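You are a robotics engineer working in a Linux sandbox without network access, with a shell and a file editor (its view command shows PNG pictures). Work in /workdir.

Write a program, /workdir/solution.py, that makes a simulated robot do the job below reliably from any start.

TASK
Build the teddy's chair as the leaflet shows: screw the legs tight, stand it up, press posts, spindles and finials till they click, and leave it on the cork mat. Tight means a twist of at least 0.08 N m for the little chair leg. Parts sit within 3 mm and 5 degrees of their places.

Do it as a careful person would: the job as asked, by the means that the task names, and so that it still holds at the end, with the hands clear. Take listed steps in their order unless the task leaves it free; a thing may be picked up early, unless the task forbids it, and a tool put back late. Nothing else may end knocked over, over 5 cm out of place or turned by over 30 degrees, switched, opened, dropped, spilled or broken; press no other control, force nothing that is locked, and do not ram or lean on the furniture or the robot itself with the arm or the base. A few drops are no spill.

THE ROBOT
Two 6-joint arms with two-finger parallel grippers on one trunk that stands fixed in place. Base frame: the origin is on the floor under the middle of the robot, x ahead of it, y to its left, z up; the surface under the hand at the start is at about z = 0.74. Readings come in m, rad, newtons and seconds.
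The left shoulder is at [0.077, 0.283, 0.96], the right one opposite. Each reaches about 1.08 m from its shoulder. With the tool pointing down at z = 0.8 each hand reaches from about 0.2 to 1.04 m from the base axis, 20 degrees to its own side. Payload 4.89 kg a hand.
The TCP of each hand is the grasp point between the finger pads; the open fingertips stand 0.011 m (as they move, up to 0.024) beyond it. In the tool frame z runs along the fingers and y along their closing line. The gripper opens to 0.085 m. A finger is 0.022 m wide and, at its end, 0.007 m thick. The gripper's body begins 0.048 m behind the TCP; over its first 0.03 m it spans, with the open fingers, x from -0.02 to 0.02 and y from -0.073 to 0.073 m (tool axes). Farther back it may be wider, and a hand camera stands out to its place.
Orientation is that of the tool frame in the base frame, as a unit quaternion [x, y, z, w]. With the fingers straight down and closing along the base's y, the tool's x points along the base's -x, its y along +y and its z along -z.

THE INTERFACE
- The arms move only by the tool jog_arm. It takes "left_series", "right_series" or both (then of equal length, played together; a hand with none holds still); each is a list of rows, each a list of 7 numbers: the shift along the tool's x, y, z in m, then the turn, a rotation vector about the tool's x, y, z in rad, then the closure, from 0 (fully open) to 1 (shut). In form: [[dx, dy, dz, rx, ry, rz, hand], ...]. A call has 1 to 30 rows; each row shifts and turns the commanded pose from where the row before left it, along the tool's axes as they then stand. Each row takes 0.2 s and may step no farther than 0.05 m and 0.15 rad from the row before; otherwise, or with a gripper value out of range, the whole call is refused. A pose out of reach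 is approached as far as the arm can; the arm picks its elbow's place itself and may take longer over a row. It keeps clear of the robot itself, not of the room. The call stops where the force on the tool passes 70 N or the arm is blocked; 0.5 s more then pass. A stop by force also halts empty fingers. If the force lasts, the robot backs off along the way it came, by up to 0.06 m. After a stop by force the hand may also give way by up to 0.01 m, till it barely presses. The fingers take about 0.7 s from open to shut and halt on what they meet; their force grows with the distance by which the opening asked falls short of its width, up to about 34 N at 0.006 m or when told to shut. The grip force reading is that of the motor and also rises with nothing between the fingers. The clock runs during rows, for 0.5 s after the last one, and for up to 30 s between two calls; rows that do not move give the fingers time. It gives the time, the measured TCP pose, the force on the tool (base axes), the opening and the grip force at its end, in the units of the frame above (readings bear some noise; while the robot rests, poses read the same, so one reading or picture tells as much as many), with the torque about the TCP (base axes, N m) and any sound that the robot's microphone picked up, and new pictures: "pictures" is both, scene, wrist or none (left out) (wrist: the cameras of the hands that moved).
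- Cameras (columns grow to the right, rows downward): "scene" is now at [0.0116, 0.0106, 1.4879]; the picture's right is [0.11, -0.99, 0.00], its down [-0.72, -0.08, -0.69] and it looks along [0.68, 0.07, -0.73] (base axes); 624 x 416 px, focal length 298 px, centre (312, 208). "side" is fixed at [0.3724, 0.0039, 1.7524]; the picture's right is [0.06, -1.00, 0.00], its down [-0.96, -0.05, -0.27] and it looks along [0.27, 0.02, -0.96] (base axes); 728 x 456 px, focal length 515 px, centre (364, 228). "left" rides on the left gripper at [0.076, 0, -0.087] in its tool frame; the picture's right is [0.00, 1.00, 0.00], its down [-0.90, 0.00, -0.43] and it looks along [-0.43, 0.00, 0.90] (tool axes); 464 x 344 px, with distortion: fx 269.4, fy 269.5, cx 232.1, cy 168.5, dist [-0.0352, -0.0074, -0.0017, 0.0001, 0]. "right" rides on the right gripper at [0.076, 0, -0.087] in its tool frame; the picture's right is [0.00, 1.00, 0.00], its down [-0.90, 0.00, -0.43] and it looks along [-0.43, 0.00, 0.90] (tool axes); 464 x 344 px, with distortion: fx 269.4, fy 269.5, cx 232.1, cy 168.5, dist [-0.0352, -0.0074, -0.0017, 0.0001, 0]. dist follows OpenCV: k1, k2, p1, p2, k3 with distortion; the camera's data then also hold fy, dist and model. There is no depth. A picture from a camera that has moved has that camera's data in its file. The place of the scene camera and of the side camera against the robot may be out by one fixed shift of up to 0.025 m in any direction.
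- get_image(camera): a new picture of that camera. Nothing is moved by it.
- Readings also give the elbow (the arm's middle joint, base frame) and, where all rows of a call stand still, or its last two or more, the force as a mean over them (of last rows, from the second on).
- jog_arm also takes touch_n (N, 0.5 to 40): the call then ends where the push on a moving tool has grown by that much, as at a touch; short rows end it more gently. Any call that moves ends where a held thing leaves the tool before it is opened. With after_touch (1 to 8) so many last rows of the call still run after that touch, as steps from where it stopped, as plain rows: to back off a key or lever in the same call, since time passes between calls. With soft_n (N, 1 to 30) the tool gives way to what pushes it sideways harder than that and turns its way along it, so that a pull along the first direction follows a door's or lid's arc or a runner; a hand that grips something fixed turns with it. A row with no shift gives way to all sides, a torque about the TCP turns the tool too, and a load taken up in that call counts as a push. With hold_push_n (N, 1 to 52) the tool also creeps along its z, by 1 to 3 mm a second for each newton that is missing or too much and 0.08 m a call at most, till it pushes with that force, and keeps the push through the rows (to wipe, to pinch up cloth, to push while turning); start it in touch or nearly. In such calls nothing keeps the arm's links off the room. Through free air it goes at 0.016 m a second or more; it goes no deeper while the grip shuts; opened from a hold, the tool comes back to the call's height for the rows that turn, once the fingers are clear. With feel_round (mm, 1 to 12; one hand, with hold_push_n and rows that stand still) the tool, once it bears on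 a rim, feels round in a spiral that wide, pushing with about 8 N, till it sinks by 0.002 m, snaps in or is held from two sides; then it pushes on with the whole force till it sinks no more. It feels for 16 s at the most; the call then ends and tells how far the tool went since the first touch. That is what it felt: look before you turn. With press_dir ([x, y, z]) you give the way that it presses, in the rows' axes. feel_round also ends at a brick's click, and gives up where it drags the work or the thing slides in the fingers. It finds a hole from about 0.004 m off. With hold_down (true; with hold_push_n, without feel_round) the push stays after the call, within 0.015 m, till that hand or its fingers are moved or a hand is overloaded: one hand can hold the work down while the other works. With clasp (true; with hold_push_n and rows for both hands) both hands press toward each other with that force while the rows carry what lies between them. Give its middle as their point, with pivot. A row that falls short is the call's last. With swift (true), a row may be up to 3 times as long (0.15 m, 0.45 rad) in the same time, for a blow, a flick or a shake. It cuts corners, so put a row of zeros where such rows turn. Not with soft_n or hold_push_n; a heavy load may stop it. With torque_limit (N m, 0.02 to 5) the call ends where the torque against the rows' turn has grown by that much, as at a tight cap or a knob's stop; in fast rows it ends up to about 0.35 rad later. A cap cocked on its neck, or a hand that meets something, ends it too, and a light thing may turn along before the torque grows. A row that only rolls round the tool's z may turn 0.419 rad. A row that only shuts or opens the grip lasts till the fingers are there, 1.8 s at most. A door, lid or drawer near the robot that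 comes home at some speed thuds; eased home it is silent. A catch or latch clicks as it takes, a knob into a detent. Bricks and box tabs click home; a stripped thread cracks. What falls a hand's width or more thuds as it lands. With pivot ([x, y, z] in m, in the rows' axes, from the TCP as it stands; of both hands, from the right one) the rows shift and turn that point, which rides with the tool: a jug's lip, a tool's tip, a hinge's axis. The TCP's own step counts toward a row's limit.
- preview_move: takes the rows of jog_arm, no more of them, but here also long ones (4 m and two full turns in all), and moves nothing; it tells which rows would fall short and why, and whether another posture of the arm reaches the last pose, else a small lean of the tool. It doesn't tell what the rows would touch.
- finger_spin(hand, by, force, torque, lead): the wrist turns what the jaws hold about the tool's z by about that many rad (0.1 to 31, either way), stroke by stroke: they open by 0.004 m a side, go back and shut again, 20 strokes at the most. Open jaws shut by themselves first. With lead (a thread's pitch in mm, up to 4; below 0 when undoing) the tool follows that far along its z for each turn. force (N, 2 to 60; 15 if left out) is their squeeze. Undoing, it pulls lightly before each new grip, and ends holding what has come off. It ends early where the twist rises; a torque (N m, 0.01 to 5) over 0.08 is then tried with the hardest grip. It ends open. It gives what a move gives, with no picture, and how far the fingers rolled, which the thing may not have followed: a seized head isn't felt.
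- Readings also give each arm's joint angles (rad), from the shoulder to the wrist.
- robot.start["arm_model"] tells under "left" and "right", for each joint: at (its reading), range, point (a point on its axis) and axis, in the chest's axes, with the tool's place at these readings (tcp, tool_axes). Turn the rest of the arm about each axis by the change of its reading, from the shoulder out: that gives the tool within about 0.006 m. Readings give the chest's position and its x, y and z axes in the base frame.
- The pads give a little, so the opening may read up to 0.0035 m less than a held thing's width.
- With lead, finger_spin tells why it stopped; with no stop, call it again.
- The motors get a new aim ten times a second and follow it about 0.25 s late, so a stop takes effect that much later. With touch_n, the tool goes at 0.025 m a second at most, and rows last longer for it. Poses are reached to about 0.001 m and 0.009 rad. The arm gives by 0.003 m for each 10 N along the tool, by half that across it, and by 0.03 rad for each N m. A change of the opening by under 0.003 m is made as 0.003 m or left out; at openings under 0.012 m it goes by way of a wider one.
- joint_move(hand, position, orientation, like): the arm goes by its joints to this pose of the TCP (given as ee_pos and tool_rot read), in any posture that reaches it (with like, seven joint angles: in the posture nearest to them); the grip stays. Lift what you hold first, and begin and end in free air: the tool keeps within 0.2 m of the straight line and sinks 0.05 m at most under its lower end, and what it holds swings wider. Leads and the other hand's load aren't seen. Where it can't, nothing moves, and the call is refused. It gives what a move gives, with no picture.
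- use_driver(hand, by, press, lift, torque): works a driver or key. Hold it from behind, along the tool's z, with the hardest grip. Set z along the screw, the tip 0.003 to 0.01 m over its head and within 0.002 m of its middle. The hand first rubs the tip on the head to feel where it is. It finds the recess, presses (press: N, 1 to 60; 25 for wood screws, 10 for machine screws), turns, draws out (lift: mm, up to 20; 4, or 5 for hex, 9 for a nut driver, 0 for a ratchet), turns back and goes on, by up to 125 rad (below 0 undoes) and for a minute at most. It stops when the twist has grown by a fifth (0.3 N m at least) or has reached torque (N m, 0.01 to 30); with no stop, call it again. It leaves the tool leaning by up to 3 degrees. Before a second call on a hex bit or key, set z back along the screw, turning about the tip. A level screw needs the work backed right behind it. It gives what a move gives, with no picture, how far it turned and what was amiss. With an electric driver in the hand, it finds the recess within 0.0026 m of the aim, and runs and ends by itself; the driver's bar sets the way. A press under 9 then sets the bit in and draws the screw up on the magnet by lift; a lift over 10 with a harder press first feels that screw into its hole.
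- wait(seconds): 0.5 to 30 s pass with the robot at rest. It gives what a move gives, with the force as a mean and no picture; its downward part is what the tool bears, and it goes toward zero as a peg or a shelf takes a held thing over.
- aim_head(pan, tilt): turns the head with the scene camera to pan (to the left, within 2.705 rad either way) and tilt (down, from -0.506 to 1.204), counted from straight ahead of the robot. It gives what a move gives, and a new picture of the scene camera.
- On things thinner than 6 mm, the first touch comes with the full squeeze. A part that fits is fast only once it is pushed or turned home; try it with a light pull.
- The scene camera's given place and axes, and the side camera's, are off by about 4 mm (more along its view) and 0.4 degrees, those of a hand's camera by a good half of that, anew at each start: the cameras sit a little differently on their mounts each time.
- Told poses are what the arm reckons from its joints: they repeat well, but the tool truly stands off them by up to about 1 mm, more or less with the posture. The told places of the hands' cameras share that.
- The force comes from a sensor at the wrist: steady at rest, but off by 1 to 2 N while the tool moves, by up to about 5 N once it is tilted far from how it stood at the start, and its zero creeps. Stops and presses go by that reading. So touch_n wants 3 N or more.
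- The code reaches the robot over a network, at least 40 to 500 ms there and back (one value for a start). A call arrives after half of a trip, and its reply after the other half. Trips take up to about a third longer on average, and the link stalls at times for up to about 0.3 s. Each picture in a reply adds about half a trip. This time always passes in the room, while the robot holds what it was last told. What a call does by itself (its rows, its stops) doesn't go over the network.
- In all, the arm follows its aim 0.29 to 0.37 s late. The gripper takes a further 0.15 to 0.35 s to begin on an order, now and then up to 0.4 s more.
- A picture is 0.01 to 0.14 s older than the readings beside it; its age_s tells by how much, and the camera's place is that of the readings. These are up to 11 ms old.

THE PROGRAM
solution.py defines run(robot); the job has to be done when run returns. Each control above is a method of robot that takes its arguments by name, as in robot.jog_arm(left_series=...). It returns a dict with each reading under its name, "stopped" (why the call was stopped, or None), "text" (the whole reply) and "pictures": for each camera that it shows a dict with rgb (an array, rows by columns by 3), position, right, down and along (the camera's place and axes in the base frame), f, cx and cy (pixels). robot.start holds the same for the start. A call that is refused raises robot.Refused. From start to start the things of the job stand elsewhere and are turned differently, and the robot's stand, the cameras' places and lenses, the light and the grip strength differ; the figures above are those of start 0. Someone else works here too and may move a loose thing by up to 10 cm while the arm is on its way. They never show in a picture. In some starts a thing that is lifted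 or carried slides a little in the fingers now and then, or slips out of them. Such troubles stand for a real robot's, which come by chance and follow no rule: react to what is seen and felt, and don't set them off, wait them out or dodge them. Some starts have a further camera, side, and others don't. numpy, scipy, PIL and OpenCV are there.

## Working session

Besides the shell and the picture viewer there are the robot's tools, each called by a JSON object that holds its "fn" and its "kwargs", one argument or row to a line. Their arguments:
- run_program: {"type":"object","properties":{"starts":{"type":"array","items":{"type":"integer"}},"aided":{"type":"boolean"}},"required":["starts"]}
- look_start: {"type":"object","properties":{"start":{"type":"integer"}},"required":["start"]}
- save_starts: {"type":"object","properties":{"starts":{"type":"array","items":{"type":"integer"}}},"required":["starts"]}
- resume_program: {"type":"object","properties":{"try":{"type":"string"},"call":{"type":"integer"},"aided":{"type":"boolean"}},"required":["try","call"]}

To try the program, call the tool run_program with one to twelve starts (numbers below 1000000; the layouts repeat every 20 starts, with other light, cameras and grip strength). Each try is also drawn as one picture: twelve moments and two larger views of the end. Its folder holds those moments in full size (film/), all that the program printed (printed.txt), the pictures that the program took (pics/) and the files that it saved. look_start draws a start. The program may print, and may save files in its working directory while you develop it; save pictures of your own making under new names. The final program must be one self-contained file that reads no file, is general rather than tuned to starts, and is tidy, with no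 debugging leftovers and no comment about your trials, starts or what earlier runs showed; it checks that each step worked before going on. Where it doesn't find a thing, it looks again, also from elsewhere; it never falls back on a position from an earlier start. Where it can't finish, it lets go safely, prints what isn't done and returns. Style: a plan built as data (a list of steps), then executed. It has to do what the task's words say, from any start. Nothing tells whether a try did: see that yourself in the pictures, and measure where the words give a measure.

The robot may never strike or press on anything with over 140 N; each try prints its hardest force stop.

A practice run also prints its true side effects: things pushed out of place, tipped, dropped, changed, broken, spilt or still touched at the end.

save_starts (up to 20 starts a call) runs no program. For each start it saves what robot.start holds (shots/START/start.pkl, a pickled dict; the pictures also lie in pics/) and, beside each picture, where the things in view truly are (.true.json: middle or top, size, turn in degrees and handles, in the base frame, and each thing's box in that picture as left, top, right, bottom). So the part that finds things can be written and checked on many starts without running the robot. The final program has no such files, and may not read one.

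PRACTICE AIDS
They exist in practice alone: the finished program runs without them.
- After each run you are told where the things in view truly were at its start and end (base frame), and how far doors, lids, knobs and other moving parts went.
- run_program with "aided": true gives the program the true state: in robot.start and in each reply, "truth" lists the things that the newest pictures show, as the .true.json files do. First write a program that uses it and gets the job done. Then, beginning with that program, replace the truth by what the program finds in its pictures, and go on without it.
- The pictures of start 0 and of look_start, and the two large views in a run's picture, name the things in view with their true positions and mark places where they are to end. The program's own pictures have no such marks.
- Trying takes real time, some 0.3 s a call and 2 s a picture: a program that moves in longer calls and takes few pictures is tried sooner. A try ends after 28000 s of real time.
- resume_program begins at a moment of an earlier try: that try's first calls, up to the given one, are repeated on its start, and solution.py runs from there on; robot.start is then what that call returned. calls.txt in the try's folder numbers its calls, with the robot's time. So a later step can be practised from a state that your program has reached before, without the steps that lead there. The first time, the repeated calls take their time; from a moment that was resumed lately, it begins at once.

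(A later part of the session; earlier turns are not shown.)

View /workdir/tmp/b.png

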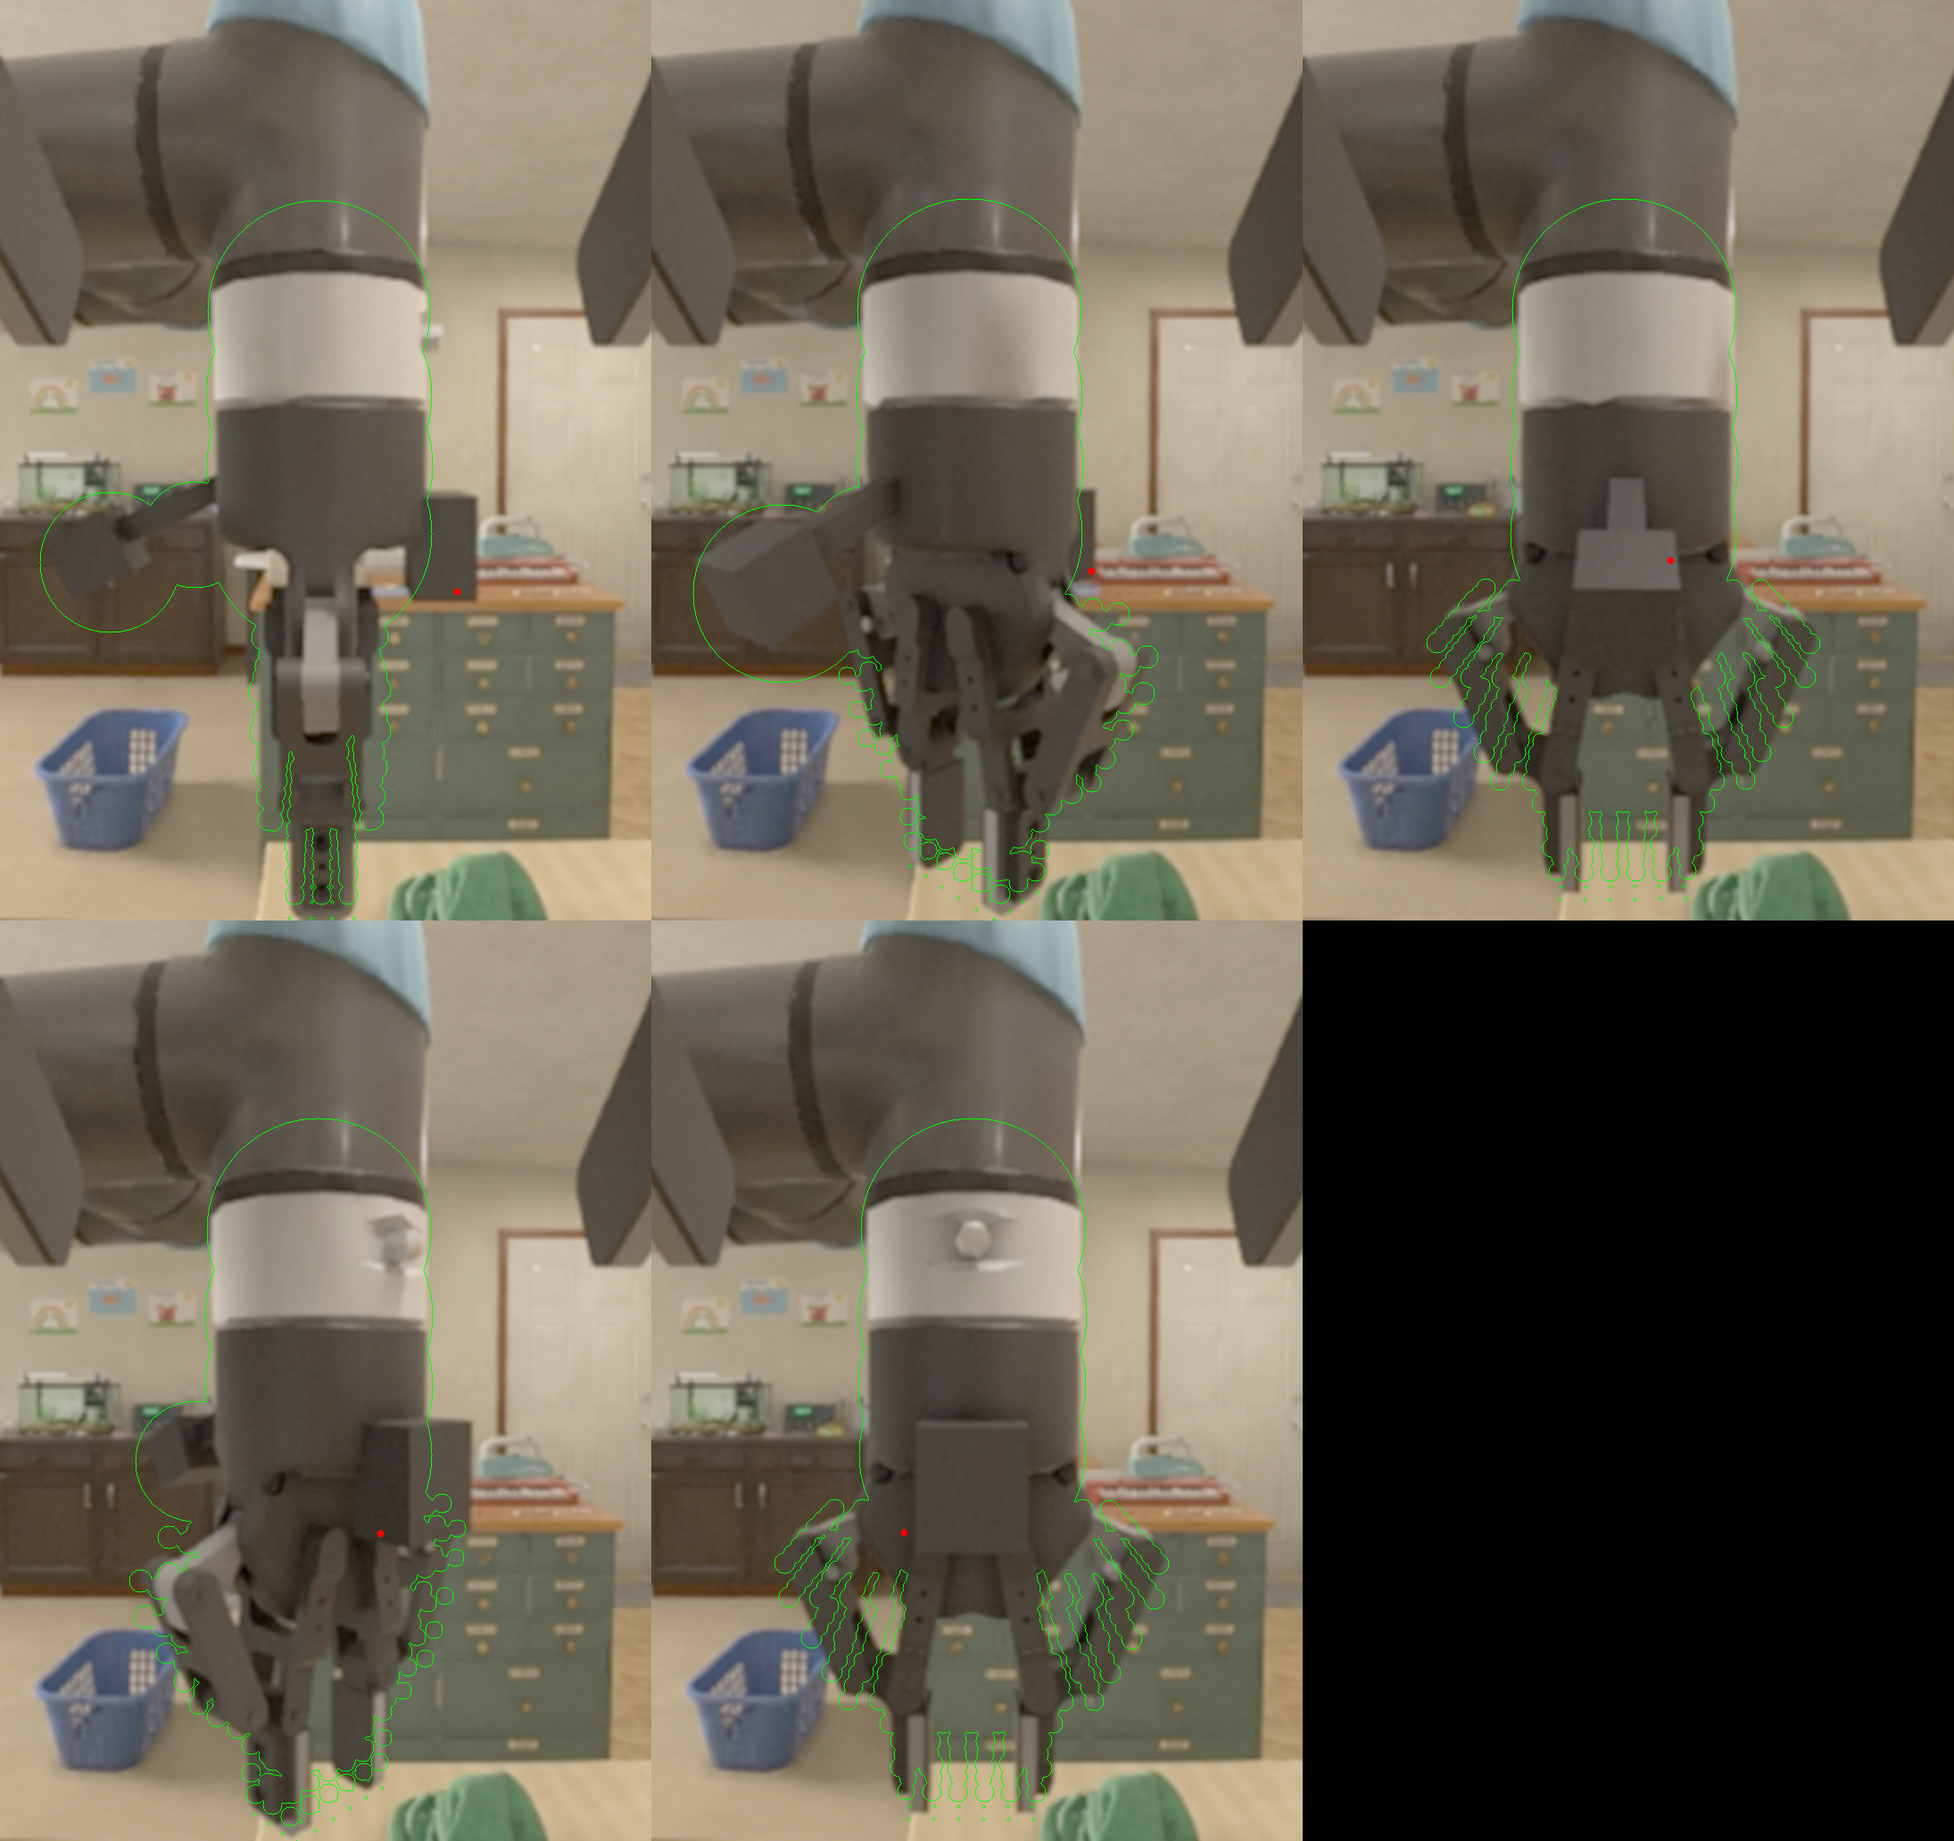

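```bash
cd /workdir; ls; wc -l dev/*.py; cat dev/p2_arm.py
```

```text
__pycache__
dev
dev_bak_022
dev_bak_023
dev_bak_026
dev_bak_028
pics
runs
shots
solution.py
start0
tmp
    46 dev/ba1.py
    29 dev/cases.py
   160 dev/devtools.py
    12 dev/e1.py
    61 dev/e10.py
    20 dev/e11.py
    75 dev/e12.py
     9 dev/e13.py
    20 dev/e14.py
    16 dev/e15.py
    55 dev/e16.py
    16 dev/e17.py
    22 dev/e2.py
    32 dev/e3.py
    16 dev/e4.py
    19 dev/e5.py
     8 dev/e6.py
    24 dev/e7.py
    20 dev/e8.py
    61 dev/e9.py
     4 dev/ed.py
    20 dev/final.py
    76 dev/lib0.py
    16 dev/lint.py
    15 dev/mont.py
    66 dev/off.py
   505 dev/p1_vision.py
   311 dev/p2_arm.py
   177 dev/p3_parts.py
   225 dev/p4_bench.py
   171 dev/p4z_scan.py
   125 dev/p5_search.py
    97 dev/p5z_mover.py
   416 dev/p6_handling.py
   226 dev/p7_fitting.py
   196 dev/p8_job.py
    14 dev/profs.py
     8 dev/profs2.py
    20 dev/reach.py
     8 dev/slides.py
    18 dev/t1.py
    10 dev/views.py
    49 dev/vis.py
  3494 total


# ---------------------------------------------------------------- arms

FULL_OPENING = 85 * MM
FINGER_REACH = 24 * MM
ARM_LENGTH = 0.817
WRIST_ASIDE, WRIST_BEHIND, WRIST_ABOVE = 0.127, 0.1, 0.242
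ROLL_RANGE = 168
GIVE = 0.3 * MM
SINKING_PACE = 22 * MM

# Twist is the last joint's turn from its middle in degrees, spare how much farther the arm could
# stretch, and joints are the middles of the wrist's housings.
Posture = namedtuple("Posture", "twist spare joints")


# Cuts across the fingers: the way back from their tips, half the thickness, half the width when
# shut and when open, and the radius of the balls that are set there.
HAND_CUTS = mm((0, 11, 7, 49, 1), (9, 9, 8, 50, 4), (18, 9, 10, 52, 4), (28, 9, 10, 52, 4), (38, 16, 13, 55, 4),
               (46, 16, 27, 69, 4), (56, 16, 35, 70, 4), (68, 16, 46, 70, 4), (82, 16, 58, 70, 4), (94, 16, 60, 70, 4),
               (106, 16, 44, 68, 4))


@lru_cache
def hand_balls(opening):
    """Middles and radii of balls that cover the hand at this opening, in the tool's frame."""
    balls = [mm(0, 0, -z, 41) for z in (105, 130, 155, 185)] + [mm(45, 0, -105, 20), mm(76, 0, -95, 27)]
    for back, thick, shut, spread, radius in HAND_CUTS:
        wide = shut + (spread - shut) * opening / FULL_OPENING
        sides = [np.linspace(-half, half, int(half / (5.5 * MM)) + 2) for half in (thick, wide)]
        balls += [[x, y, FINGER_REACH - back, radius] for x, y in itertools.product(*sides)]
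    return np.array(balls)[:, :3], np.array(balls)[:, 3]


def hand_fits(solids, tool, opening):
    points, radii = hand_balls(opening)
    return all(clearance([solid], tool(points), radii) >= 0 for solid in solids)


def gap_between(tool, opening, other_tool, other_opening):
    """The room between two hands."""
    (points, radii), (others, other_radii) = hand_balls(opening), hand_balls(other_opening)
    return np.min(cdist(tool(points), other_tool(others)) - radii[:, None] - other_radii)


class Body:
    """The robot, with the newest readings and the clicks heard so far."""

    def __init__(self, robot):
        self.robot = robot
        self.readings = robot.start
        self.clicks = 0

    def do(self, control, **arguments):
        try:
            reply = getattr(self.robot, control)(**arguments)
        except self.robot.Refused as refusal:
            raise Trouble(f"{control} was refused: {refusal}") from refusal
        if "time_s" in reply:
            self.readings = reply
        self.clicks += len(re.findall(r"heard:.*(?:snap|click)", reply["text"]))
        return reply


class Arm:
    """One arm. While it carries a part or has the chair, held is that thing's frame in the tool's.

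    Misses counts what has gone wrong since it took its load, and dead ends are poses it was kept from.
    """

    def __init__(self, body, side):
        self.body, self.side = body, side
        self.sign = 1 if side == "left" else -1
        self.closure = float(np.clip(1 - self.opening / FULL_OPENING, 0, 1))
        self.mount = Frame(CAMERA_PLACE, CAMERA_AXES)
        self.base = np.array([0.06, self.sign * 0.42, 0.96])
        self.load, self.held, self.has_chair = None, None, False
        self.misses, self.dead_ends = 0, []

    def reading(self, name):
        return np.array(self.body.readings[f"{self.side}_{name}"], float)

    @property
    def tool(self):
        return Frame(self.reading("ee_pos"), Rotation.from_quat(self.reading("tool_rot")).as_matrix())

    @property
    def opening(self):
        return float(self.reading("gripper_width"))

    @property
    def roll(self):
        """How far the last joint stands from its middle, as a turn about the tool's z."""
        return -self.sign * self.reading("joint angles")[6]

    @property
    def is_flipped(self):
        """Whether the wrist is folded the other way, as it is for the level hand."""
        return self.reading("joint angles")[5] < 0

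    def bearing(self, point):
        """The tool's yaw over this point with the last joint in its middle."""
        x, y, _ = np.moveaxis(point - self.base, -1, 0)
        offset = np.arcsin(WRIST_ASIDE / np.maximum(np.hypot(x, y), WRIST_ASIDE))
        return np.degrees(np.arctan2(y, x) + self.sign * offset)

    def posture(self, frame):
        """How the arm stands, elbow up, with the tool at this frame. The origin may be many points."""
        wrist = frame.backed(WRIST_ABOVE).origin
        heading = np.radians(self.bearing(wrist))
        side = np.stack([-np.sin(heading), np.cos(heading), 0 * heading], axis=-1)
        spoke = unit(np.cross(frame.axes[:, 2], side))
        knuckle = wrist - WRIST_BEHIND * spoke
        forearm = knuckle + self.sign * WRIST_ASIDE * side
        x, y, _ = np.moveaxis(-spoke @ frame.axes, -1, 0)
        return Posture(np.degrees(np.arctan2(y, x)), ARM_LENGTH - np.linalg.norm(forearm - self.base, axis=-1),
                       (wrist, knuckle, forearm))

    def spare_reach(self, points):
        """How much farther the arm could stretch with the tool pointing down at these points."""
        return self.posture(Frame(points, pointing_down())).spare

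    def reaches(self, frame, twist=ROLL_RANGE):
        """Whether the arm gets there, leaving out poses like those at which it was held up before."""
        posture = self.posture(frame)
        return (abs(posture.twist) < twist and posture.spare > 8 * MM
                and not any(end.at_height(frame.origin[2]).distance_to(frame) < 25 * MM and end.angle_to(frame) < 25
                            for end in self.dead_ends))

    def crossing(self, point):
        """How far the point lies beyond the middle, on the other arm's side."""
        return max(0.0, -self.sign * point[1] - 50 * MM)

    def within_reach(self, frame, spare=8 * MM):
        """The frame, drawn toward the arm's base as far as needed."""
        inward = unit((self.base - frame.origin) * [1, 1, 0])
        while self.posture(frame).spare < spare:
            frame = frame.shifted(inward * 2 * MM)
        return frame

    def balls(self, frame, opening):
        """Middles and radii of balls that cover the hand and the forearm with the tool at this frame."""
        points, radii = hand_balls(opening)
        wrist, knuckle, forearm = self.posture(frame).joints
        way = forearm - self.base
        bend = np.sqrt(max(0, ARM_LENGTH ** 2 - way @ way)) / 2
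        elbow = self.base + way / 2 + bend * unit(np.cross(way, np.cross(UP, way)))
        joints = np.r_[np.linspace(wrist, knuckle, 3), np.linspace(knuckle, forearm, 3), np.linspace(forearm, elbow, 9)]
        return np.r_[frame(points), joints], np.r_[radii, [60 * MM] * len(joints)]

    def room(self, solids, frame, opening, shifts=np.zeros((1, 3))):
        """The least room that the solids leave the hand and the forearm at this frame, so shifted."""
        points, radii = self.balls(frame, opening)
        return clearance(solids, points + shifts[:, None], radii)

    def row(self, shift=(0, 0, 0), spin=(0, 0, 0)):
        return [*map(float, shift), *map(float, spin), self.closure]

    def rows(self, start, end, pace=0.045, swing=0.14):
        shift = end.origin - start.origin
        spin = Rotation.from_matrix(start.axes.T @ end.axes).as_rotvec()
        needs = 1, np.linalg.norm(shift) / pace, -shift[2] / SINKING_PACE, np.linalg.norm(spin) / swing
        count = int(np.ceil(max(needs)))
        step = Rotation.from_rotvec(spin / count).as_matrix()
        rows, axes = [], start.axes
        for _ in range(count):
            rows.append(self.row(shift @ axes / count, spin / count))
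            axes = axes @ step
        return rows

    def rolling(self, angle, pace=0.41):
        count = int(np.ceil(abs(angle) / pace))
        return [self.row(spin=(0, 0, angle / count)) for _ in range(count)]

    def play(self, rows, **options):
        for first in range(0, len(rows), 30):
            reply = self.body.do("jog_arm", **{f"{self.side}_series": rows[first:first + 30]}, **options)
            if reply["stopped"]:
                break
        check("left the tool" not in reply["text"], f"the {self.side} hand lost what it held")
        return reply

    def move(self, *targets, pace=0.045, swing=0.14):
        """Through free air by way of the targets; the last must be reached."""
        rows, start, free = [], self.tool, self.reading("force")
        for target in targets:
            rows += self.rows(start, target, pace, swing)
            start = target
        for _ in range(3):
            stop = self.play(rows)["stopped"]
            if stop:
                break
            if not self.is_at(start):
                self.play([self.row()] * 3)
            if self.is_at(start):
                return
            if np.linalg.norm(self.reading("force") - free) > 12:
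                stop = "it bears on something"
                break
            rows = self.rows(self.tool, start, pace, swing)
        self.dead_ends.append(start)
        raise Trouble(f"the {self.side} arm does not get to {start.origin.round(3)}: {stop or 'out of reach'}")

    def rest(self):
        self.body.do("wait", seconds=1.0)

    def is_at(self, target):
        return self.tool.distance_to(target) < 4 * MM and self.tool.angle_to(target) < 1.5

    def yaws(self, *frames):
        """The tool's yaws at these frames, counted the way that the last joint can turn."""
        return [self.bearing(frame.origin) + self.posture(frame).twist for frame in frames]

    def route(self, target, bow):
        """Frames 20 mm apart on a way to the target that is bowed away from the robot."""
        tool = self.tool
        turns = Slerp([0, 0.5, 1], Rotation.from_matrix(
            [tool.axes, pointing_down(np.mean(self.yaws(tool, target))), target.axes]))
        way = target.origin - tool.origin
        return [Frame(tool.origin + share * way + [bow * np.sin(np.pi * share), 0, 0], turns(share).as_matrix())
                for share in np.linspace(0, 1, 3 + int((np.hypot(*way[:2]) + abs(bow)) / (20 * MM)))]

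    def travel(self, target, height):
        """Up to height, across and down to target, turning the wrist the way its joint allows."""
        tool = self.tool
        start, end = (f if f.origin[2] > height - MM else self.within_reach(f.at_height(height))
                      for f in (tool, target))
        yaws = self.yaws(start, end)
        middle = Frame((start.origin + end.origin) / 2, pointing_down(np.mean(yaws)))
        stops = [start, *([middle] if abs(yaws[1] - yaws[0]) > 130 else []), end]
        self.move(*[b for a, b in zip([tool] + stops, stops)
                    if min(a.distance_to(b), b.distance_to(target)) > MM or b is middle], target)

    def settle(self, target, point=(0, 0, 0), tolerance=0.6 * MM, tries=5):
        """Creeps on until the given point of the tool stands over its target."""
        for _ in range(tries):
            tool = self.tool
            miss = target(point) - tool(point)
            lean = Rotation.from_matrix(tool.axes.T @ target.axes).as_rotvec()
            lean[np.degrees(np.abs(lean)) < 0.45] = 0
            trace("settle", miss / MM, np.degrees(lean))
            if np.hypot(*miss[:2]) < tolerance and abs(miss[2]) < MM and not lean.any():
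                return
            axes = tool.axes @ Rotation.from_rotvec(0.7 * lean).as_matrix()
            self.play(self.rows(tool, Frame(tool(point) + 0.7 * miss - axes @ point, axes)))

    def slide(self, shift, pace, **options):
        """A straight shift of the commanded pose, in base axes."""
        tool = self.tool
        return self.play(self.rows(tool, tool.shifted(shift), pace), **options)

    def creep_to(self, target, touch=5, pace=4 * MM):
        """Slowly to the target; tells whether it touched something on the way."""
        return bool(self.play(self.rows(self.tool, target, pace), touch_n=touch)["stopped"])

    def back_off(self, distance):
        self.slide(-distance * self.tool.axes[:, 2], 20 * MM)

    def lower_to(self, z, touch=4, pace=1.5 * MM):
        """Straight down to this height; tells whether it touched something on the way."""
        return bool(self.slide(UP * (z - self.tool.origin[2]), pace, touch_n=touch)["stopped"])

    def upward_force(self, shift=0.0):
        """The mean upward force on the tool at rest, after a small step along the tool."""
        self.play([self.row((0, 0, shift))] + [self.row()] * 3)
        return self.reading("mean force")[2]

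    def push(self, force):
        self.play([self.row()] * 6, hold_push_n=force)

    def ease_off(self, free):
        """Rises until the upward force is back near what it was in free air."""
        for _ in range(4):
            load = self.reading("force")[2] - free
            if load < 3:
                break
            self.slide(UP * load * GIVE, 3 * MM)

    def aim_opening(self, opening):
        """Sets the opening that the next rows ask for."""
        self.closure = float(np.clip(1 - opening / FULL_OPENING, 0, 1))

    def grip(self, opening):
        self.aim_opening(opening)
        self.play([self.row()])
        return self.opening

    def take_hold(self, part, frame, grip):
        """Notes how the part, which stood at frame, sits now that the fingers have centred it."""
        held = grip.inverse()
        held.origin[::2] = self.tool.local(frame.origin)[::2]
        self.load, self.held = part, part.kind.likest(held, part.kind.grip.inverse())
        part.hand, part.lost, self.misses = self.side, False, 0

    @property
    def is_empty(self):
        return self.opening < 3 * MM

    def holds_properly(self):
        return self.misses < 2 and self.load.kind.is_usual(self.held.inverse())

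    def swing_to(self, target, like):
        """By the joints to target, in the posture nearest to the given angles."""
        reply = self.body.do("joint_move", hand=self.side, position=target.origin.tolist(), like=like,
                             orientation=Rotation.from_matrix(target.axes).as_quat().tolist())
        check(not reply["stopped"], f"the {self.side} arm met something: {reply['stopped']}")

    def look(self):
        reply = self.play([self.row()], pictures="wrist")
        return View(reply["pictures"][self.side], self.tool, self.mount, self.opening)
```

```bash
cd /workdir; cat dev/p3_parts.py dev/p4_bench.py
```

```text
# ---------------------------------------------------------------- the kit

TABLE = 0.74
MAT_TOP = TABLE + 4 * MM
TRAY_TOP = TABLE + 20 * MM
MAT_SIZE = mm(206, 246)
TRAY_SIZE = mm(250, 190)


def rectangle(size, radius):
    return np.array([[x * size[0] / 2, y * size[1] / 2, radius] for x, y in ((1, 1), (-1, 1), (-1, -1), (1, -1))])


MAT = Board(rectangle(MAT_SIZE, MM), TABLE - MAT_TOP, 0.0, spacing=6 * MM)
TABLE_TOP = Board(rectangle(mm(4000, 4000), MM), TABLE - 0.1, TABLE, spacing=1.0)
FINGER = Board(rectangle(mm(22, 8), MM), -20 * MM, FINGER_REACH)
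HAND_SHAPE = Lathe(mm((-300, 100), (0, 100)), spacing=50 * MM)
LEAFLET = Board(rectangle(mm(297, 420), MM), -2 * MM, 0.0, key=-WARM, spacing=8 * MM)
LEAFLET_STAND = Board(rectangle(mm(297, 420), MM), -60 * MM, 0.0, spacing=30 * MM)
LEAFLET_SLANT = Frame(UP * 2 * MM, turn("y", -61.5)) @ Frame(mm(148.5, 0, 0))
LEAFLET_MODEL = Model([(LEAFLET, LEAFLET_SLANT)])
TRAY = Board(rectangle(TRAY_SIZE, 8 * MM), TABLE - TRAY_TOP, 0.0, key=-WARM, spacing=5 * MM)

# The seat's frame lies on whichever face is up, with x toward the chair's back.
SEAT_THICKNESS = 18 * MM
SEAT_CORNERS = mm([80, 85, 22], [-80, 85, 36], [-80, -85, 36], [80, -85, 22])
LEG_HOLES = mm([-42, 48, 3], [42, -48, 3], [-42, -48, 3], [42, 48, 3])
BACK_HOLES = mm([58, -66, 5.5], [58, 66, 5.5])
FRONT_HOLES = mm([-35, -66, 5.5], [-35, 66, 5.5])
SPINDLE_HOLES = mm([58, -32, 3.5], [58, 0, 3.5], [58, 32, 3.5])
OTHER_FACE = Frame(-UP * SEAT_THICKNESS, turn("x", 180))
SEAT_UNDERSIDE = Board(SEAT_CORNERS, -SEAT_THICKNESS, 0.0, LEG_HOLES, spacing=6 * MM)
SEAT_FACE = Board(SEAT_CORNERS, -SEAT_THICKNESS, 0.0, [*BACK_HOLES, *FRONT_HOLES, *SPINDLE_HOLES], spacing=6 * MM)

POST_FOOT = [(-12, 3.2), (-8.5, 5), (0, 5), (0, 8.5), (4, 8.5), (10, 7), (24, 8.8), (45, 6.1), (53, 8.5), (60, 8.5)]
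POST_HEAD = [(110, 6), (125, 6), (125, 4), (136.5, 4), (140, 2.5)]
ARMREST_HEIGHT, RAIL_HEIGHT, RAIL_THICKNESS = mm(60, 125, 26)
BIG_HOLE = mm(51.5, 0, 0)

LEG_SHAPE = Lathe(mm((-9, 3), (0, 3), (0, 10), (4, 9.8), (11, 8.2), (15, 10), (17.5, 10.2), (22, 8.7), (32, 9.6),
                     (45, 11.2), (55, 10.4), (66, 8.7), (76, 7.9), (79.5, 10.3), (83, 8.3), (88, 9.4), (125, 6.6)))
LEG_COLLAR_SHAPE = Lathe(np.c_[LEG_SHAPE.heights, LEG_SHAPE.radii][:8], 0.8 * MM)
BACK_POST_SHAPE = Lathe(mm(*POST_FOOT, (60, 6), *POST_HEAD))
POST_HEAD_SHAPE = Lathe(mm(*POST_HEAD), spacing=0.5 * MM)
ARM_POST_SHAPE = Lathe(mm(*POST_FOOT, (60, 4), (66.5, 4), (70, 2.5)), spacing=2 * MM)
SPINDLE_SHAPE = Lathe(mm((-12, 1.6), (-9, 3), (0, 3), (0, 5), (38, 6.2), (102, 4.8), (125, 4.5), (125, 3), (130.5, 3),
                         (133.5, 1.5)))
FINIAL_SHAPE = Lathe(mm((0, 8), (4, 8), (6, 6), (11, 8.9), (15, 9.3), (19.5, 8), (23, 4.6), (24.5, 1.5)), MM)
ARMREST_SHAPE = Board(mm([64.5, 11.2, 10], [-64.5, 13.7, 12], [-64.5, -13.7, 12], [64.5, -11.2, 10]), 0.0, 10 * MM,
                      holes=mm([-41.5, 0, 4.5]), bores=mm([51.5, 0, 6.5]), spacing=3 * MM)
RAIL_PEGS = [(Lathe(mm((0, 3), (6.5, 3), (8, 2)), 1.5 * MM), Frame(mm(x, 0, 26))) for x in (-66, 66)]
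RAIL_SHAPE = Board(rectangle(mm(168, 18), 6 * MM), 0.0, RAIL_THICKNESS, pegs=RAIL_PEGS, spacing=3 * MM)


class Kind:
    """A sort of part; the measures are given in mm.

    Hold is the TCP's height over its foot in the usual grip, which has the camera on its +x side.
    Width is what the jaws read there, and lead the height over its place at which it first meets
    the chair. Spots are places along its length to take it by when it lies. Slack is the room
    that is left under it in case it slides in the fingers.
    """

    def __init__(self, name, shape, hold, width, lead, spots):
        self.name, self.shape, self.spots = name, shape, mm(*spots)
        self.hold, self.width, self.lead = mm(hold, width, lead)
        self.grip = Frame(UP * self.hold, pointing_down(180))
        self.round = isinstance(shape, Lathe)
        self.lengthwise = np.eye(3)[np.argmax(shape.half)]
        self.middle, self.length = shape.centre @ self.lengthwise, 2 * shape.half.max()
        self.stands = shape.bottom == 0
        self.slack = (22 if self.stands else 45) * MM
        self.girth = np.median(np.interp(self.line()[:, 2], shape.heights, shape.radii) if self.round else shape.half)

    def spun(self, axis, degrees):
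        """The part turned about its middle, in its own frame."""
        axes = turn(axis, degrees)
        return Frame(self.shape.centre - axes @ self.shape.centre, axes)

    def likenesses(self):
        """Turns that leave the part the same."""
        if self.round:
            return [self.spun("z", yaw) for yaw in (0, 180, 90, -90)]
        return [Frame(), self.spun("z" if self.shape.pegs else "x", 180)]

    def likest(self, frame, wanted):
        """Of the frames that put the part as this one does, the one that is turned most like wanted."""
        if self.round:
            (a, b, _), (c, d, _), _ = frame.axes.T @ wanted.axes
            return frame.turned("z", np.degrees(np.arctan2(c - b, a + d)))
        return min((frame @ likeness for likeness in self.likenesses()), key=wanted.angle_to)

    def is_usual(self, grip):
        """Whether the part can be fitted when the tool has this frame in the part's."""
        usual = self.grip.inverse()
        miss = self.grip @ self.likest(grip.inverse(), usual)
        play = (5 + (25 if self.stands else 35) * self.lengthwise) * MM
        return miss.angle_to(Frame()) < 10 and np.all(np.abs(miss.origin) < play)

    @cached_property
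    def attitudes(self):
        """Turns that leave the part looking much the same."""
        if not self.round:
            return [self.spun("x", roll) @ self.spun("y", flip) for roll in range(0, 180, 15) for flip in (0, 180)]
        if self.length > 4 * self.girth:
            return [Frame(), self.spun("y", 180)]
        return [Frame(), *(self.spun("yz", (tilt, heading)) for tilt in (55, 90, 125) for heading in range(0, 360, 24))]

    def along(self, centre, lengthwise):
        """A frame that puts its middle at this point and its length this way."""
        side = unit(np.cross(UP, lengthwise) + 1e-9 * np.cross((1, 0, 0), lengthwise))
        up = np.cross(lengthwise, side)
        axes = np.c_[-up, side, lengthwise] if self.round else np.c_[lengthwise, side, up]
        return Frame(centre - axes @ self.shape.centre, axes)

    def line(self, count=12):
        """Points from end to end along its middle."""
        return self.shape.centre + np.linspace(-1, 1, count)[:, None] * self.lengthwise * self.shape.half

    def extent(self, frame):
        """How low and how high it reaches when it is at this frame."""
        reach = np.abs(frame.axes[2]) * self.shape.half
        reach = np.hypot(*reach[:2]) + reach[2] if self.round else reach.sum()
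        return frame(self.shape.centre)[2] + np.array([-reach, reach])

    def nearest_side(self, direction):
        """The way out of its long side or its top that is nearest to this one, in its own frame."""
        if self.round and direction[2] < 0.9:
            return unit(direction * [1, 1, 0])
        k = 1 + np.argmax(np.abs(direction[1:]))
        return np.eye(3)[k] * np.sign(direction[k])


LEG = Kind("leg", LEG_SHAPE, 85, 20.4, 9, (10, 25, 42, 65, 85, 110))
BACK_POST = Kind("back post", BACK_POST_SHAPE, 97, 11.6, 12, (2, 14, 24, 52, 75, 97, 118))
ARM_POST = Kind("short post", ARM_POST_SHAPE, 42, 16.5, 12, (0, 24, 55))
ARMREST = Kind("armrest", ARMREST_SHAPE, 22, 25.5, 80, (-50, -25, 0, 25, 50))
SPINDLE = Kind("spindle", SPINDLE_SHAPE, 92, 10.6, 12, (10, 25, 42, 70, 95, 115))
RAIL = Kind("top rail", RAIL_SHAPE, 28, 17.7, 15, (-46, -20, 0, 20, 46))
FINIAL = Kind("finial", FINIAL_SHAPE, 26, 18.2, 8, (-6, 15))


class Part:
    """A part with its slot in the frame of its tray and its home in the frame of the seat.

    Stray is where it was last known to be, if not in its slot, and turned how far it is screwed in.
    """

    def __init__(self, kind, tray, slot, home):
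        self.kind, self.tray, self.hand = kind, tray, tray
        self.slot, self.home = (Frame.level(mm(*pose[:3]), pose[3]) for pose in (slot, home))
        self.stray, self.turned = None, 0.0
        self.lost = self.fitted = False


def kit():
    """All parts in the leaflet's order; slots and homes are x, y, z in mm and a yaw."""
    return [
        Part(LEG, "left", (20, -10, 0, 180), (-42, 48, 0, 180)),
        Part(LEG, "left", (20, 55, 0, 180), (42, -48, 0, 180)),
        Part(LEG, "left", (85, -10, 0, 180), (-42, -48, 0, 180)),
        Part(LEG, "left", (85, 55, 0, 180), (42, 48, 0, 180)),
        Part(BACK_POST, "right", (90, 60, 0, 180), (58, -66, 0, 0)),
        Part(BACK_POST, "right", (90, -60, 0, 180), (58, 66, 0, 0)),
        Part(ARM_POST, "right", (-25, 60, 0, 180), (-35, -66, 0, -90)),
        Part(ARM_POST, "right", (-25, -60, 0, 180), (-35, 66, 0, 90)),
        Part(ARMREST, "left", (-45, 20, 8, 90), (6.5, 66, 60, 0)),
        Part(ARMREST, "left", (45, -68, 8, 0), (6.5, -66, 60, 0)),
        Part(SPINDLE, "right", (33, 60, 0, 180), (58, -32, 0, 90)),
        Part(SPINDLE, "right", (33, -60, 0, 180), (58, 0, 0, 90)),
        Part(SPINDLE, "right", (60, 0, 0, 180), (58, 32, 0, 90)),
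        Part(RAIL, "right", (-90, 0, 0, 90), (58, 0, 125, 90)),
        Part(FINIAL, "left", (-98, -45, 0, 180), (58, 66, 151, 0)),
        Part(FINIAL, "left", (-98, 45, 0, 180), (58, -66, 151, 0)),
    ]


# ---------------------------------------------------------------- knowing the table

PARKING_HEIGHT = 1.08


def shows_seat(fit):
    """Whether a fit of the chair is good, both as a whole and along the seat's rim."""
    return min(fit.share, fit.shares[0]) > 0.45 and fit.share + fit.shares[0] > 1.05


class Bench:
    """What is known of the things on the table, and how the hands get about among them."""

    def __init__(self, robot):
        self.body = Body(robot)
        self.left, self.right = Arm(self.body, "left"), Arm(self.body, "right")
        self.arms = {"left": self.left, "right": self.right}
        self.parts = kit()
        self.trays, self.mat, self.seat, self.leaflet = {}, None, None, None
        self.standing, self.place = False, None

    def other(self, arm):
        return self.right if arm is self.left else self.left

    def holder_of(self, part):
        return next((arm for arm in self.arms.values() if arm.load is part), None)

    def frame_of(self, part):
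        arm = self.holder_of(part)
        if arm:
            return arm.tool @ arm.held
        if part.fitted:
            return (self.seat @ OTHER_FACE if self.standing and part.kind is LEG else self.seat) @ part.home
        return part.stray or self.trays[part.tray] @ part.slot

    def parts_on_seat(self):
        return [part for part in self.parts if part.fitted and (part.kind is not LEG or not self.standing)]

    def solids(self, but=()):
        """The parts whose places are known, as shapes with frames."""
        return [(part.kind.shape, self.frame_of(part)) for part in self.parts if not part.lost and part not in but]

    def seat_solid(self):
        return SEAT_FACE if self.standing else SEAT_UNDERSIDE, self.seat

    def floors(self):
        return [(TABLE_TOP, Frame()), (MAT, self.mat), *((TRAY, tray) for tray in self.trays.values())]

    def backdrop(self):
        return [(LEAFLET_STAND, self.leaflet @ LEAFLET_SLANT)]

    def chair_model(self):
        members = self.parts_on_seat()
        return Model([(self.seat_solid()[0], Frame())] + [(part.kind.shape, part.home) for part in members],
                     self.solids([part for part in self.parts if part.fitted]))

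    def skyline(self):
        """The height of the highest thing that stands on the table."""
        return max(self.seat.origin[2], *(part.kind.extent(self.frame_of(part))[1] for part in self.parts
                                          if not part.lost and not self.holder_of(part)))

    def clear_height(self, arm):
        """The height at which the hand, with what it carries, passes over everything."""
        below = [FINGER_REACH]
        if arm.load:
            below += [-arm.load.kind.extent(Frame(axes=axes) @ arm.held)[0]
                      for axes in (arm.tool.axes, pointing_down())]
        return self.skyline() + max(below) + 20 * MM

    def spare_spot(self, arm):
        """A free place on the table, beside this hand's tray."""
        return (self.trays[arm.side] @ Frame(mm(-10, arm.sign * 180, 0))).at_height(TABLE)

    def park(self, arm):
        """Gets a hand out of the way; with a part in it, it stays over the table."""
        if arm.load:
            spot = self.spare_spot(arm).at_height(self.clear_height(arm)).origin
            place, height = arm.within_reach(Frame(spot, pointing_down(arm.bearing(spot)))), 0.0
        else:
            place, height = Frame([0.5, arm.sign * 0.5, PARKING_HEIGHT], pointing_down()), PARKING_HEIGHT
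        if not arm.has_chair and not arm.is_at(place):
            arm.travel(place, max(height, self.clear_height(arm) if self.seat else 0))

    def go(self, arm, target):
        self.park(self.other(arm))
        arm.travel(target, self.clear_height(arm))

    def look_from(self, arm, place):
        self.go(arm, place)
        return arm.look()

    def low_route(self, arm, target, bow):
        """A bowed way to the target on which the hand and its load just pass over everything."""
        kind, solids = arm.load.kind, [*self.floors(), *self.backdrop(), self.seat_solid(), *self.solids([arm.load])]
        load, girth = arm.held(kind.line()), np.median(kind.shape.half) + 18 * MM
        stations = arm.route(target, bow)
        apart = np.abs(np.subtract.outer(*[np.arange(len(stations))] * 2))
        for _ in range(2):
            hands, radii = zip(*(arm.balls(station, arm.opening) for station in stations))
            loads = np.array([station(load) for station in stations]) - UP * (kind.slack - girth)
            heights = [station.origin[2] for station in stations] + lift_needed(
                solids, np.concatenate([hands, loads], axis=1), np.r_[radii[0] + 12 * MM, [girth] * len(load)])
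            heights[[0, -1]] = np.maximum(heights[[0, -1]], [arm.tool.origin[2], target.origin[2]])
            heights = np.max(heights - apart * 38 * MM, axis=1)
            stations = [arm.within_reach(station.at_height(height)) for station, height in zip(stations, heights)]
        return stations

    def carry(self, arm, target):
        """Takes the load there no higher than need be, so that it does not fall far if it slips."""
        self.park(self.other(arm))
        route = min((self.low_route(arm, target, bow) for bow in mm(0, 45, -45, 90)),
                    key=lambda stations: sum(station.origin[2] - TABLE - arm.load.kind.hold for station in stations))
        log("carry", len(route), [int(s.origin[2] / MM) for s in route], round((route[len(route) // 2].origin[0] - (route[0].origin[0] + route[-1].origin[0]) / 2) / MM))
        arm.move(*route, target)

    def survey(self):
        """Finds the mat and the trays roughly, with the head camera."""
        self.park(self.left)
        self.park(self.right)
        for pan, tilt in ((0.0, 0.85), (0.2, 0.7), (-0.2, 1.0)):
            view = View(self.body.do("aim_head", pan=pan, tilt=tilt)["pictures"]["scene"])
            chart = Map(view, np.array([0.7, 0, TABLE + 10 * MM]), np.array([0.3, 0.75]), 4 * MM)
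            middle = chart.seen & np.all(np.abs(chart.points[..., :2] - [0.72, 0]) < [0.2, 0.55], axis=-1)
            blue, green = (tint - np.median(tint[middle]) for tint in tints(chart.rgb))
            mat, share = match_rectangle(chart, (green < -0.14) & (blue < -0.15), MAT_SIZE)
            shares = [share]
            for arm in (self.left, self.right):
                side = arm.sign * (chart.points[..., 1] - mat.origin[1]) > 0
                tray, share = match_rectangle(chart, (blue > 0.35) & (green < blue) & side, TRAY_SIZE)
                self.trays[arm.side] = tray.at_height(TRAY_TOP)
                shares.append(share)
            log("survey", mat, self.trays, np.array(shares))
            if min(shares) > 0.4:
                self.mat = mat.at_height(MAT_TOP)
                self.seat = self.mat.raised(SEAT_THICKNESS)
                behind = Frame(mat.origin + mm(250, 60, 0)).at_height(TABLE)
                self.leaflet = find_level([view], LEAFLET_MODEL, behind, 150 * MM, 24).frame
                return
        raise Trouble("the mat and the trays are not to be seen")

    def view_seat(self, arm, aside=0):
        place = self.seat.shifted(mm(0, aside, 0)).at_height(max(self.clear_height(arm), 1.0 + 0.06 * self.standing))
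        return self.look_from(arm, arm.within_reach(Frame(place.origin, pointing_down(arm.bearing(place.origin)))))

    def find_seat(self, arm):
        """Looks for the seat all about where it was, from one place after another; gives the view."""
        model = self.chair_model()
        for aside in (0, 90, -90):
            view = self.view_seat(arm, aside)
            guesses = [find_level([view], model, self.seat.turned("z", yaw), 130 * MM, 46).frame for yaw in (0, 90)]
            fits = [find_level([view], model, guess.turned("z", flip), 6 * MM, 2, FLOATING)
                    for guess in guesses for flip in (0, 180)]
            fit = max(fits, key=lambda found: found.share + found.shares[0] / 2)
            log("find seat", [(round(f.share, 2), round(f.shares[0], 2)) for f in fits], fit.frame, self.seat)
            if shows_seat(fit):
                self.seat = fit.frame.at_height(self.seat.origin[2])
                return view
        raise Trouble("the seat is not to be seen")

    def calibrate(self, side):
        """Finds how a hand camera truly sits, from views of the seat's holes all round."""
        arm = self.arms[side]
        arm.aim_opening(FULL_OPENING)
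        views, sights = [self.find_seat(arm)], []
        for yaw, height in ((-70, 190), (-120, 95), (0, 95), (120, 95), (70, 190)):
            axes = pointing_down(arm.bearing(self.seat.origin) + yaw)
            arm.travel(arm.within_reach(Frame(self.seat.origin + mm(0, 0, height), axes)), 0.0)
            view = arm.look()
            seat = find_level([view], Model.of(SEAT_UNDERSIDE), self.seat, 15 * MM, 2, FLOATING).frame
            for k, hole in enumerate(LEG_HOLES * [1, 1, 0], 1):
                fit = fit_outline([view], Model.of(SEAT_UNDERSIDE, groups=slice(k, k + 1)), seat, SHIFT, (2.5, 1.5))
                if fit.shares[0] > 0.8:
                    sights.append((view, hole, view.project(fit.frame(hole))))
            views.append(view)
        check(len(sights) >= 12, "too few of the seat's holes were seen")

        def unpack(values):
            mount = Frame(CAMERA_PLACE + values[:3], CAMERA_AXES @ Rotation.from_rotvec(values[3:6]).as_matrix())
            return mount, self.seat @ Frame.level([*values[6:8], 0], np.degrees(values[8]))

        def misses(values):
            mount, seat = unpack(values)
            errors = [view.project(seat(hole), view.tool @ mount) - pixel for view, hole, pixel in sights]
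            return np.r_[np.ravel(errors), values[:3] * 0.2 / (2 * MM), values[3:6] * 0.2 / 0.005]

        result = least_squares(misses, np.zeros(9), loss="soft_l1", f_scale=0.3, x_scale=MM)
        log("calib", arm.side, len(sights), result.x[:3] / MM, np.degrees(result.x[3:6]), np.percentile(np.abs(result.fun), [50, 80, 100]))
        check(np.percentile(np.abs(result.fun), 80) < 0.6, "the views of the seat do not agree")
        arm.mount, self.seat = unpack(result.x)
        for view in views:
            view.camera = view.tool @ arm.mount
        fit = find_level(views, Model.of(MAT), self.mat, 60 * MM, 6)
        log("mat", fit, self.seat); truth()
        if fit.share > 0.3:
            self.mat = fit.frame
        self.leaflet = find_level(views, LEAFLET_MODEL, self.leaflet, 45 * MM, 4).frame
        log("leaflet", self.leaflet)

    def find_tray(self, side):
        arm = self.arms[side]
        for aside in (0, 80, -80):
            tray = self.trays[side]
            view = self.look_from(arm, arm.within_reach(Frame(tray(mm(0, aside, 240)), pointing_down(tray.yaw, -15))))
            chart = Map(view, tray.origin, 0.25, 2.5 * MM)
            blue, green = tints(chart.rgb)
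            warm = np.percentile(blue[chart.seen], 35)
            tray, _ = match_rectangle(chart, (blue > warm + 0.35) & (green - blue < 0.4), TRAY_SIZE)
            fit = find_level([view], Model.of(TRAY, self.solids()), tray, 12 * MM, 4)
            log("tray", side, fit)
            if fit.share > 0.5:
                self.trays[side] = fit.frame
                return
        raise Trouble(f"the {side} tray is not to be seen")

    def follow_seat(self, arm, view):
        """Tells whether the view shows the seat about where it was; if not, looks for it."""
        fit = find_level([view], self.chair_model(), self.seat, 10 * MM, 6)
        log("seat", round(fit.share, 2), round(fit.shares[0], 2), fit.frame, self.seat.local(fit.frame.origin) / MM)
        if shows_seat(fit):
            self.seat = fit.frame
        else:
            self.find_seat(arm)
        return shows_seat(fit)
```

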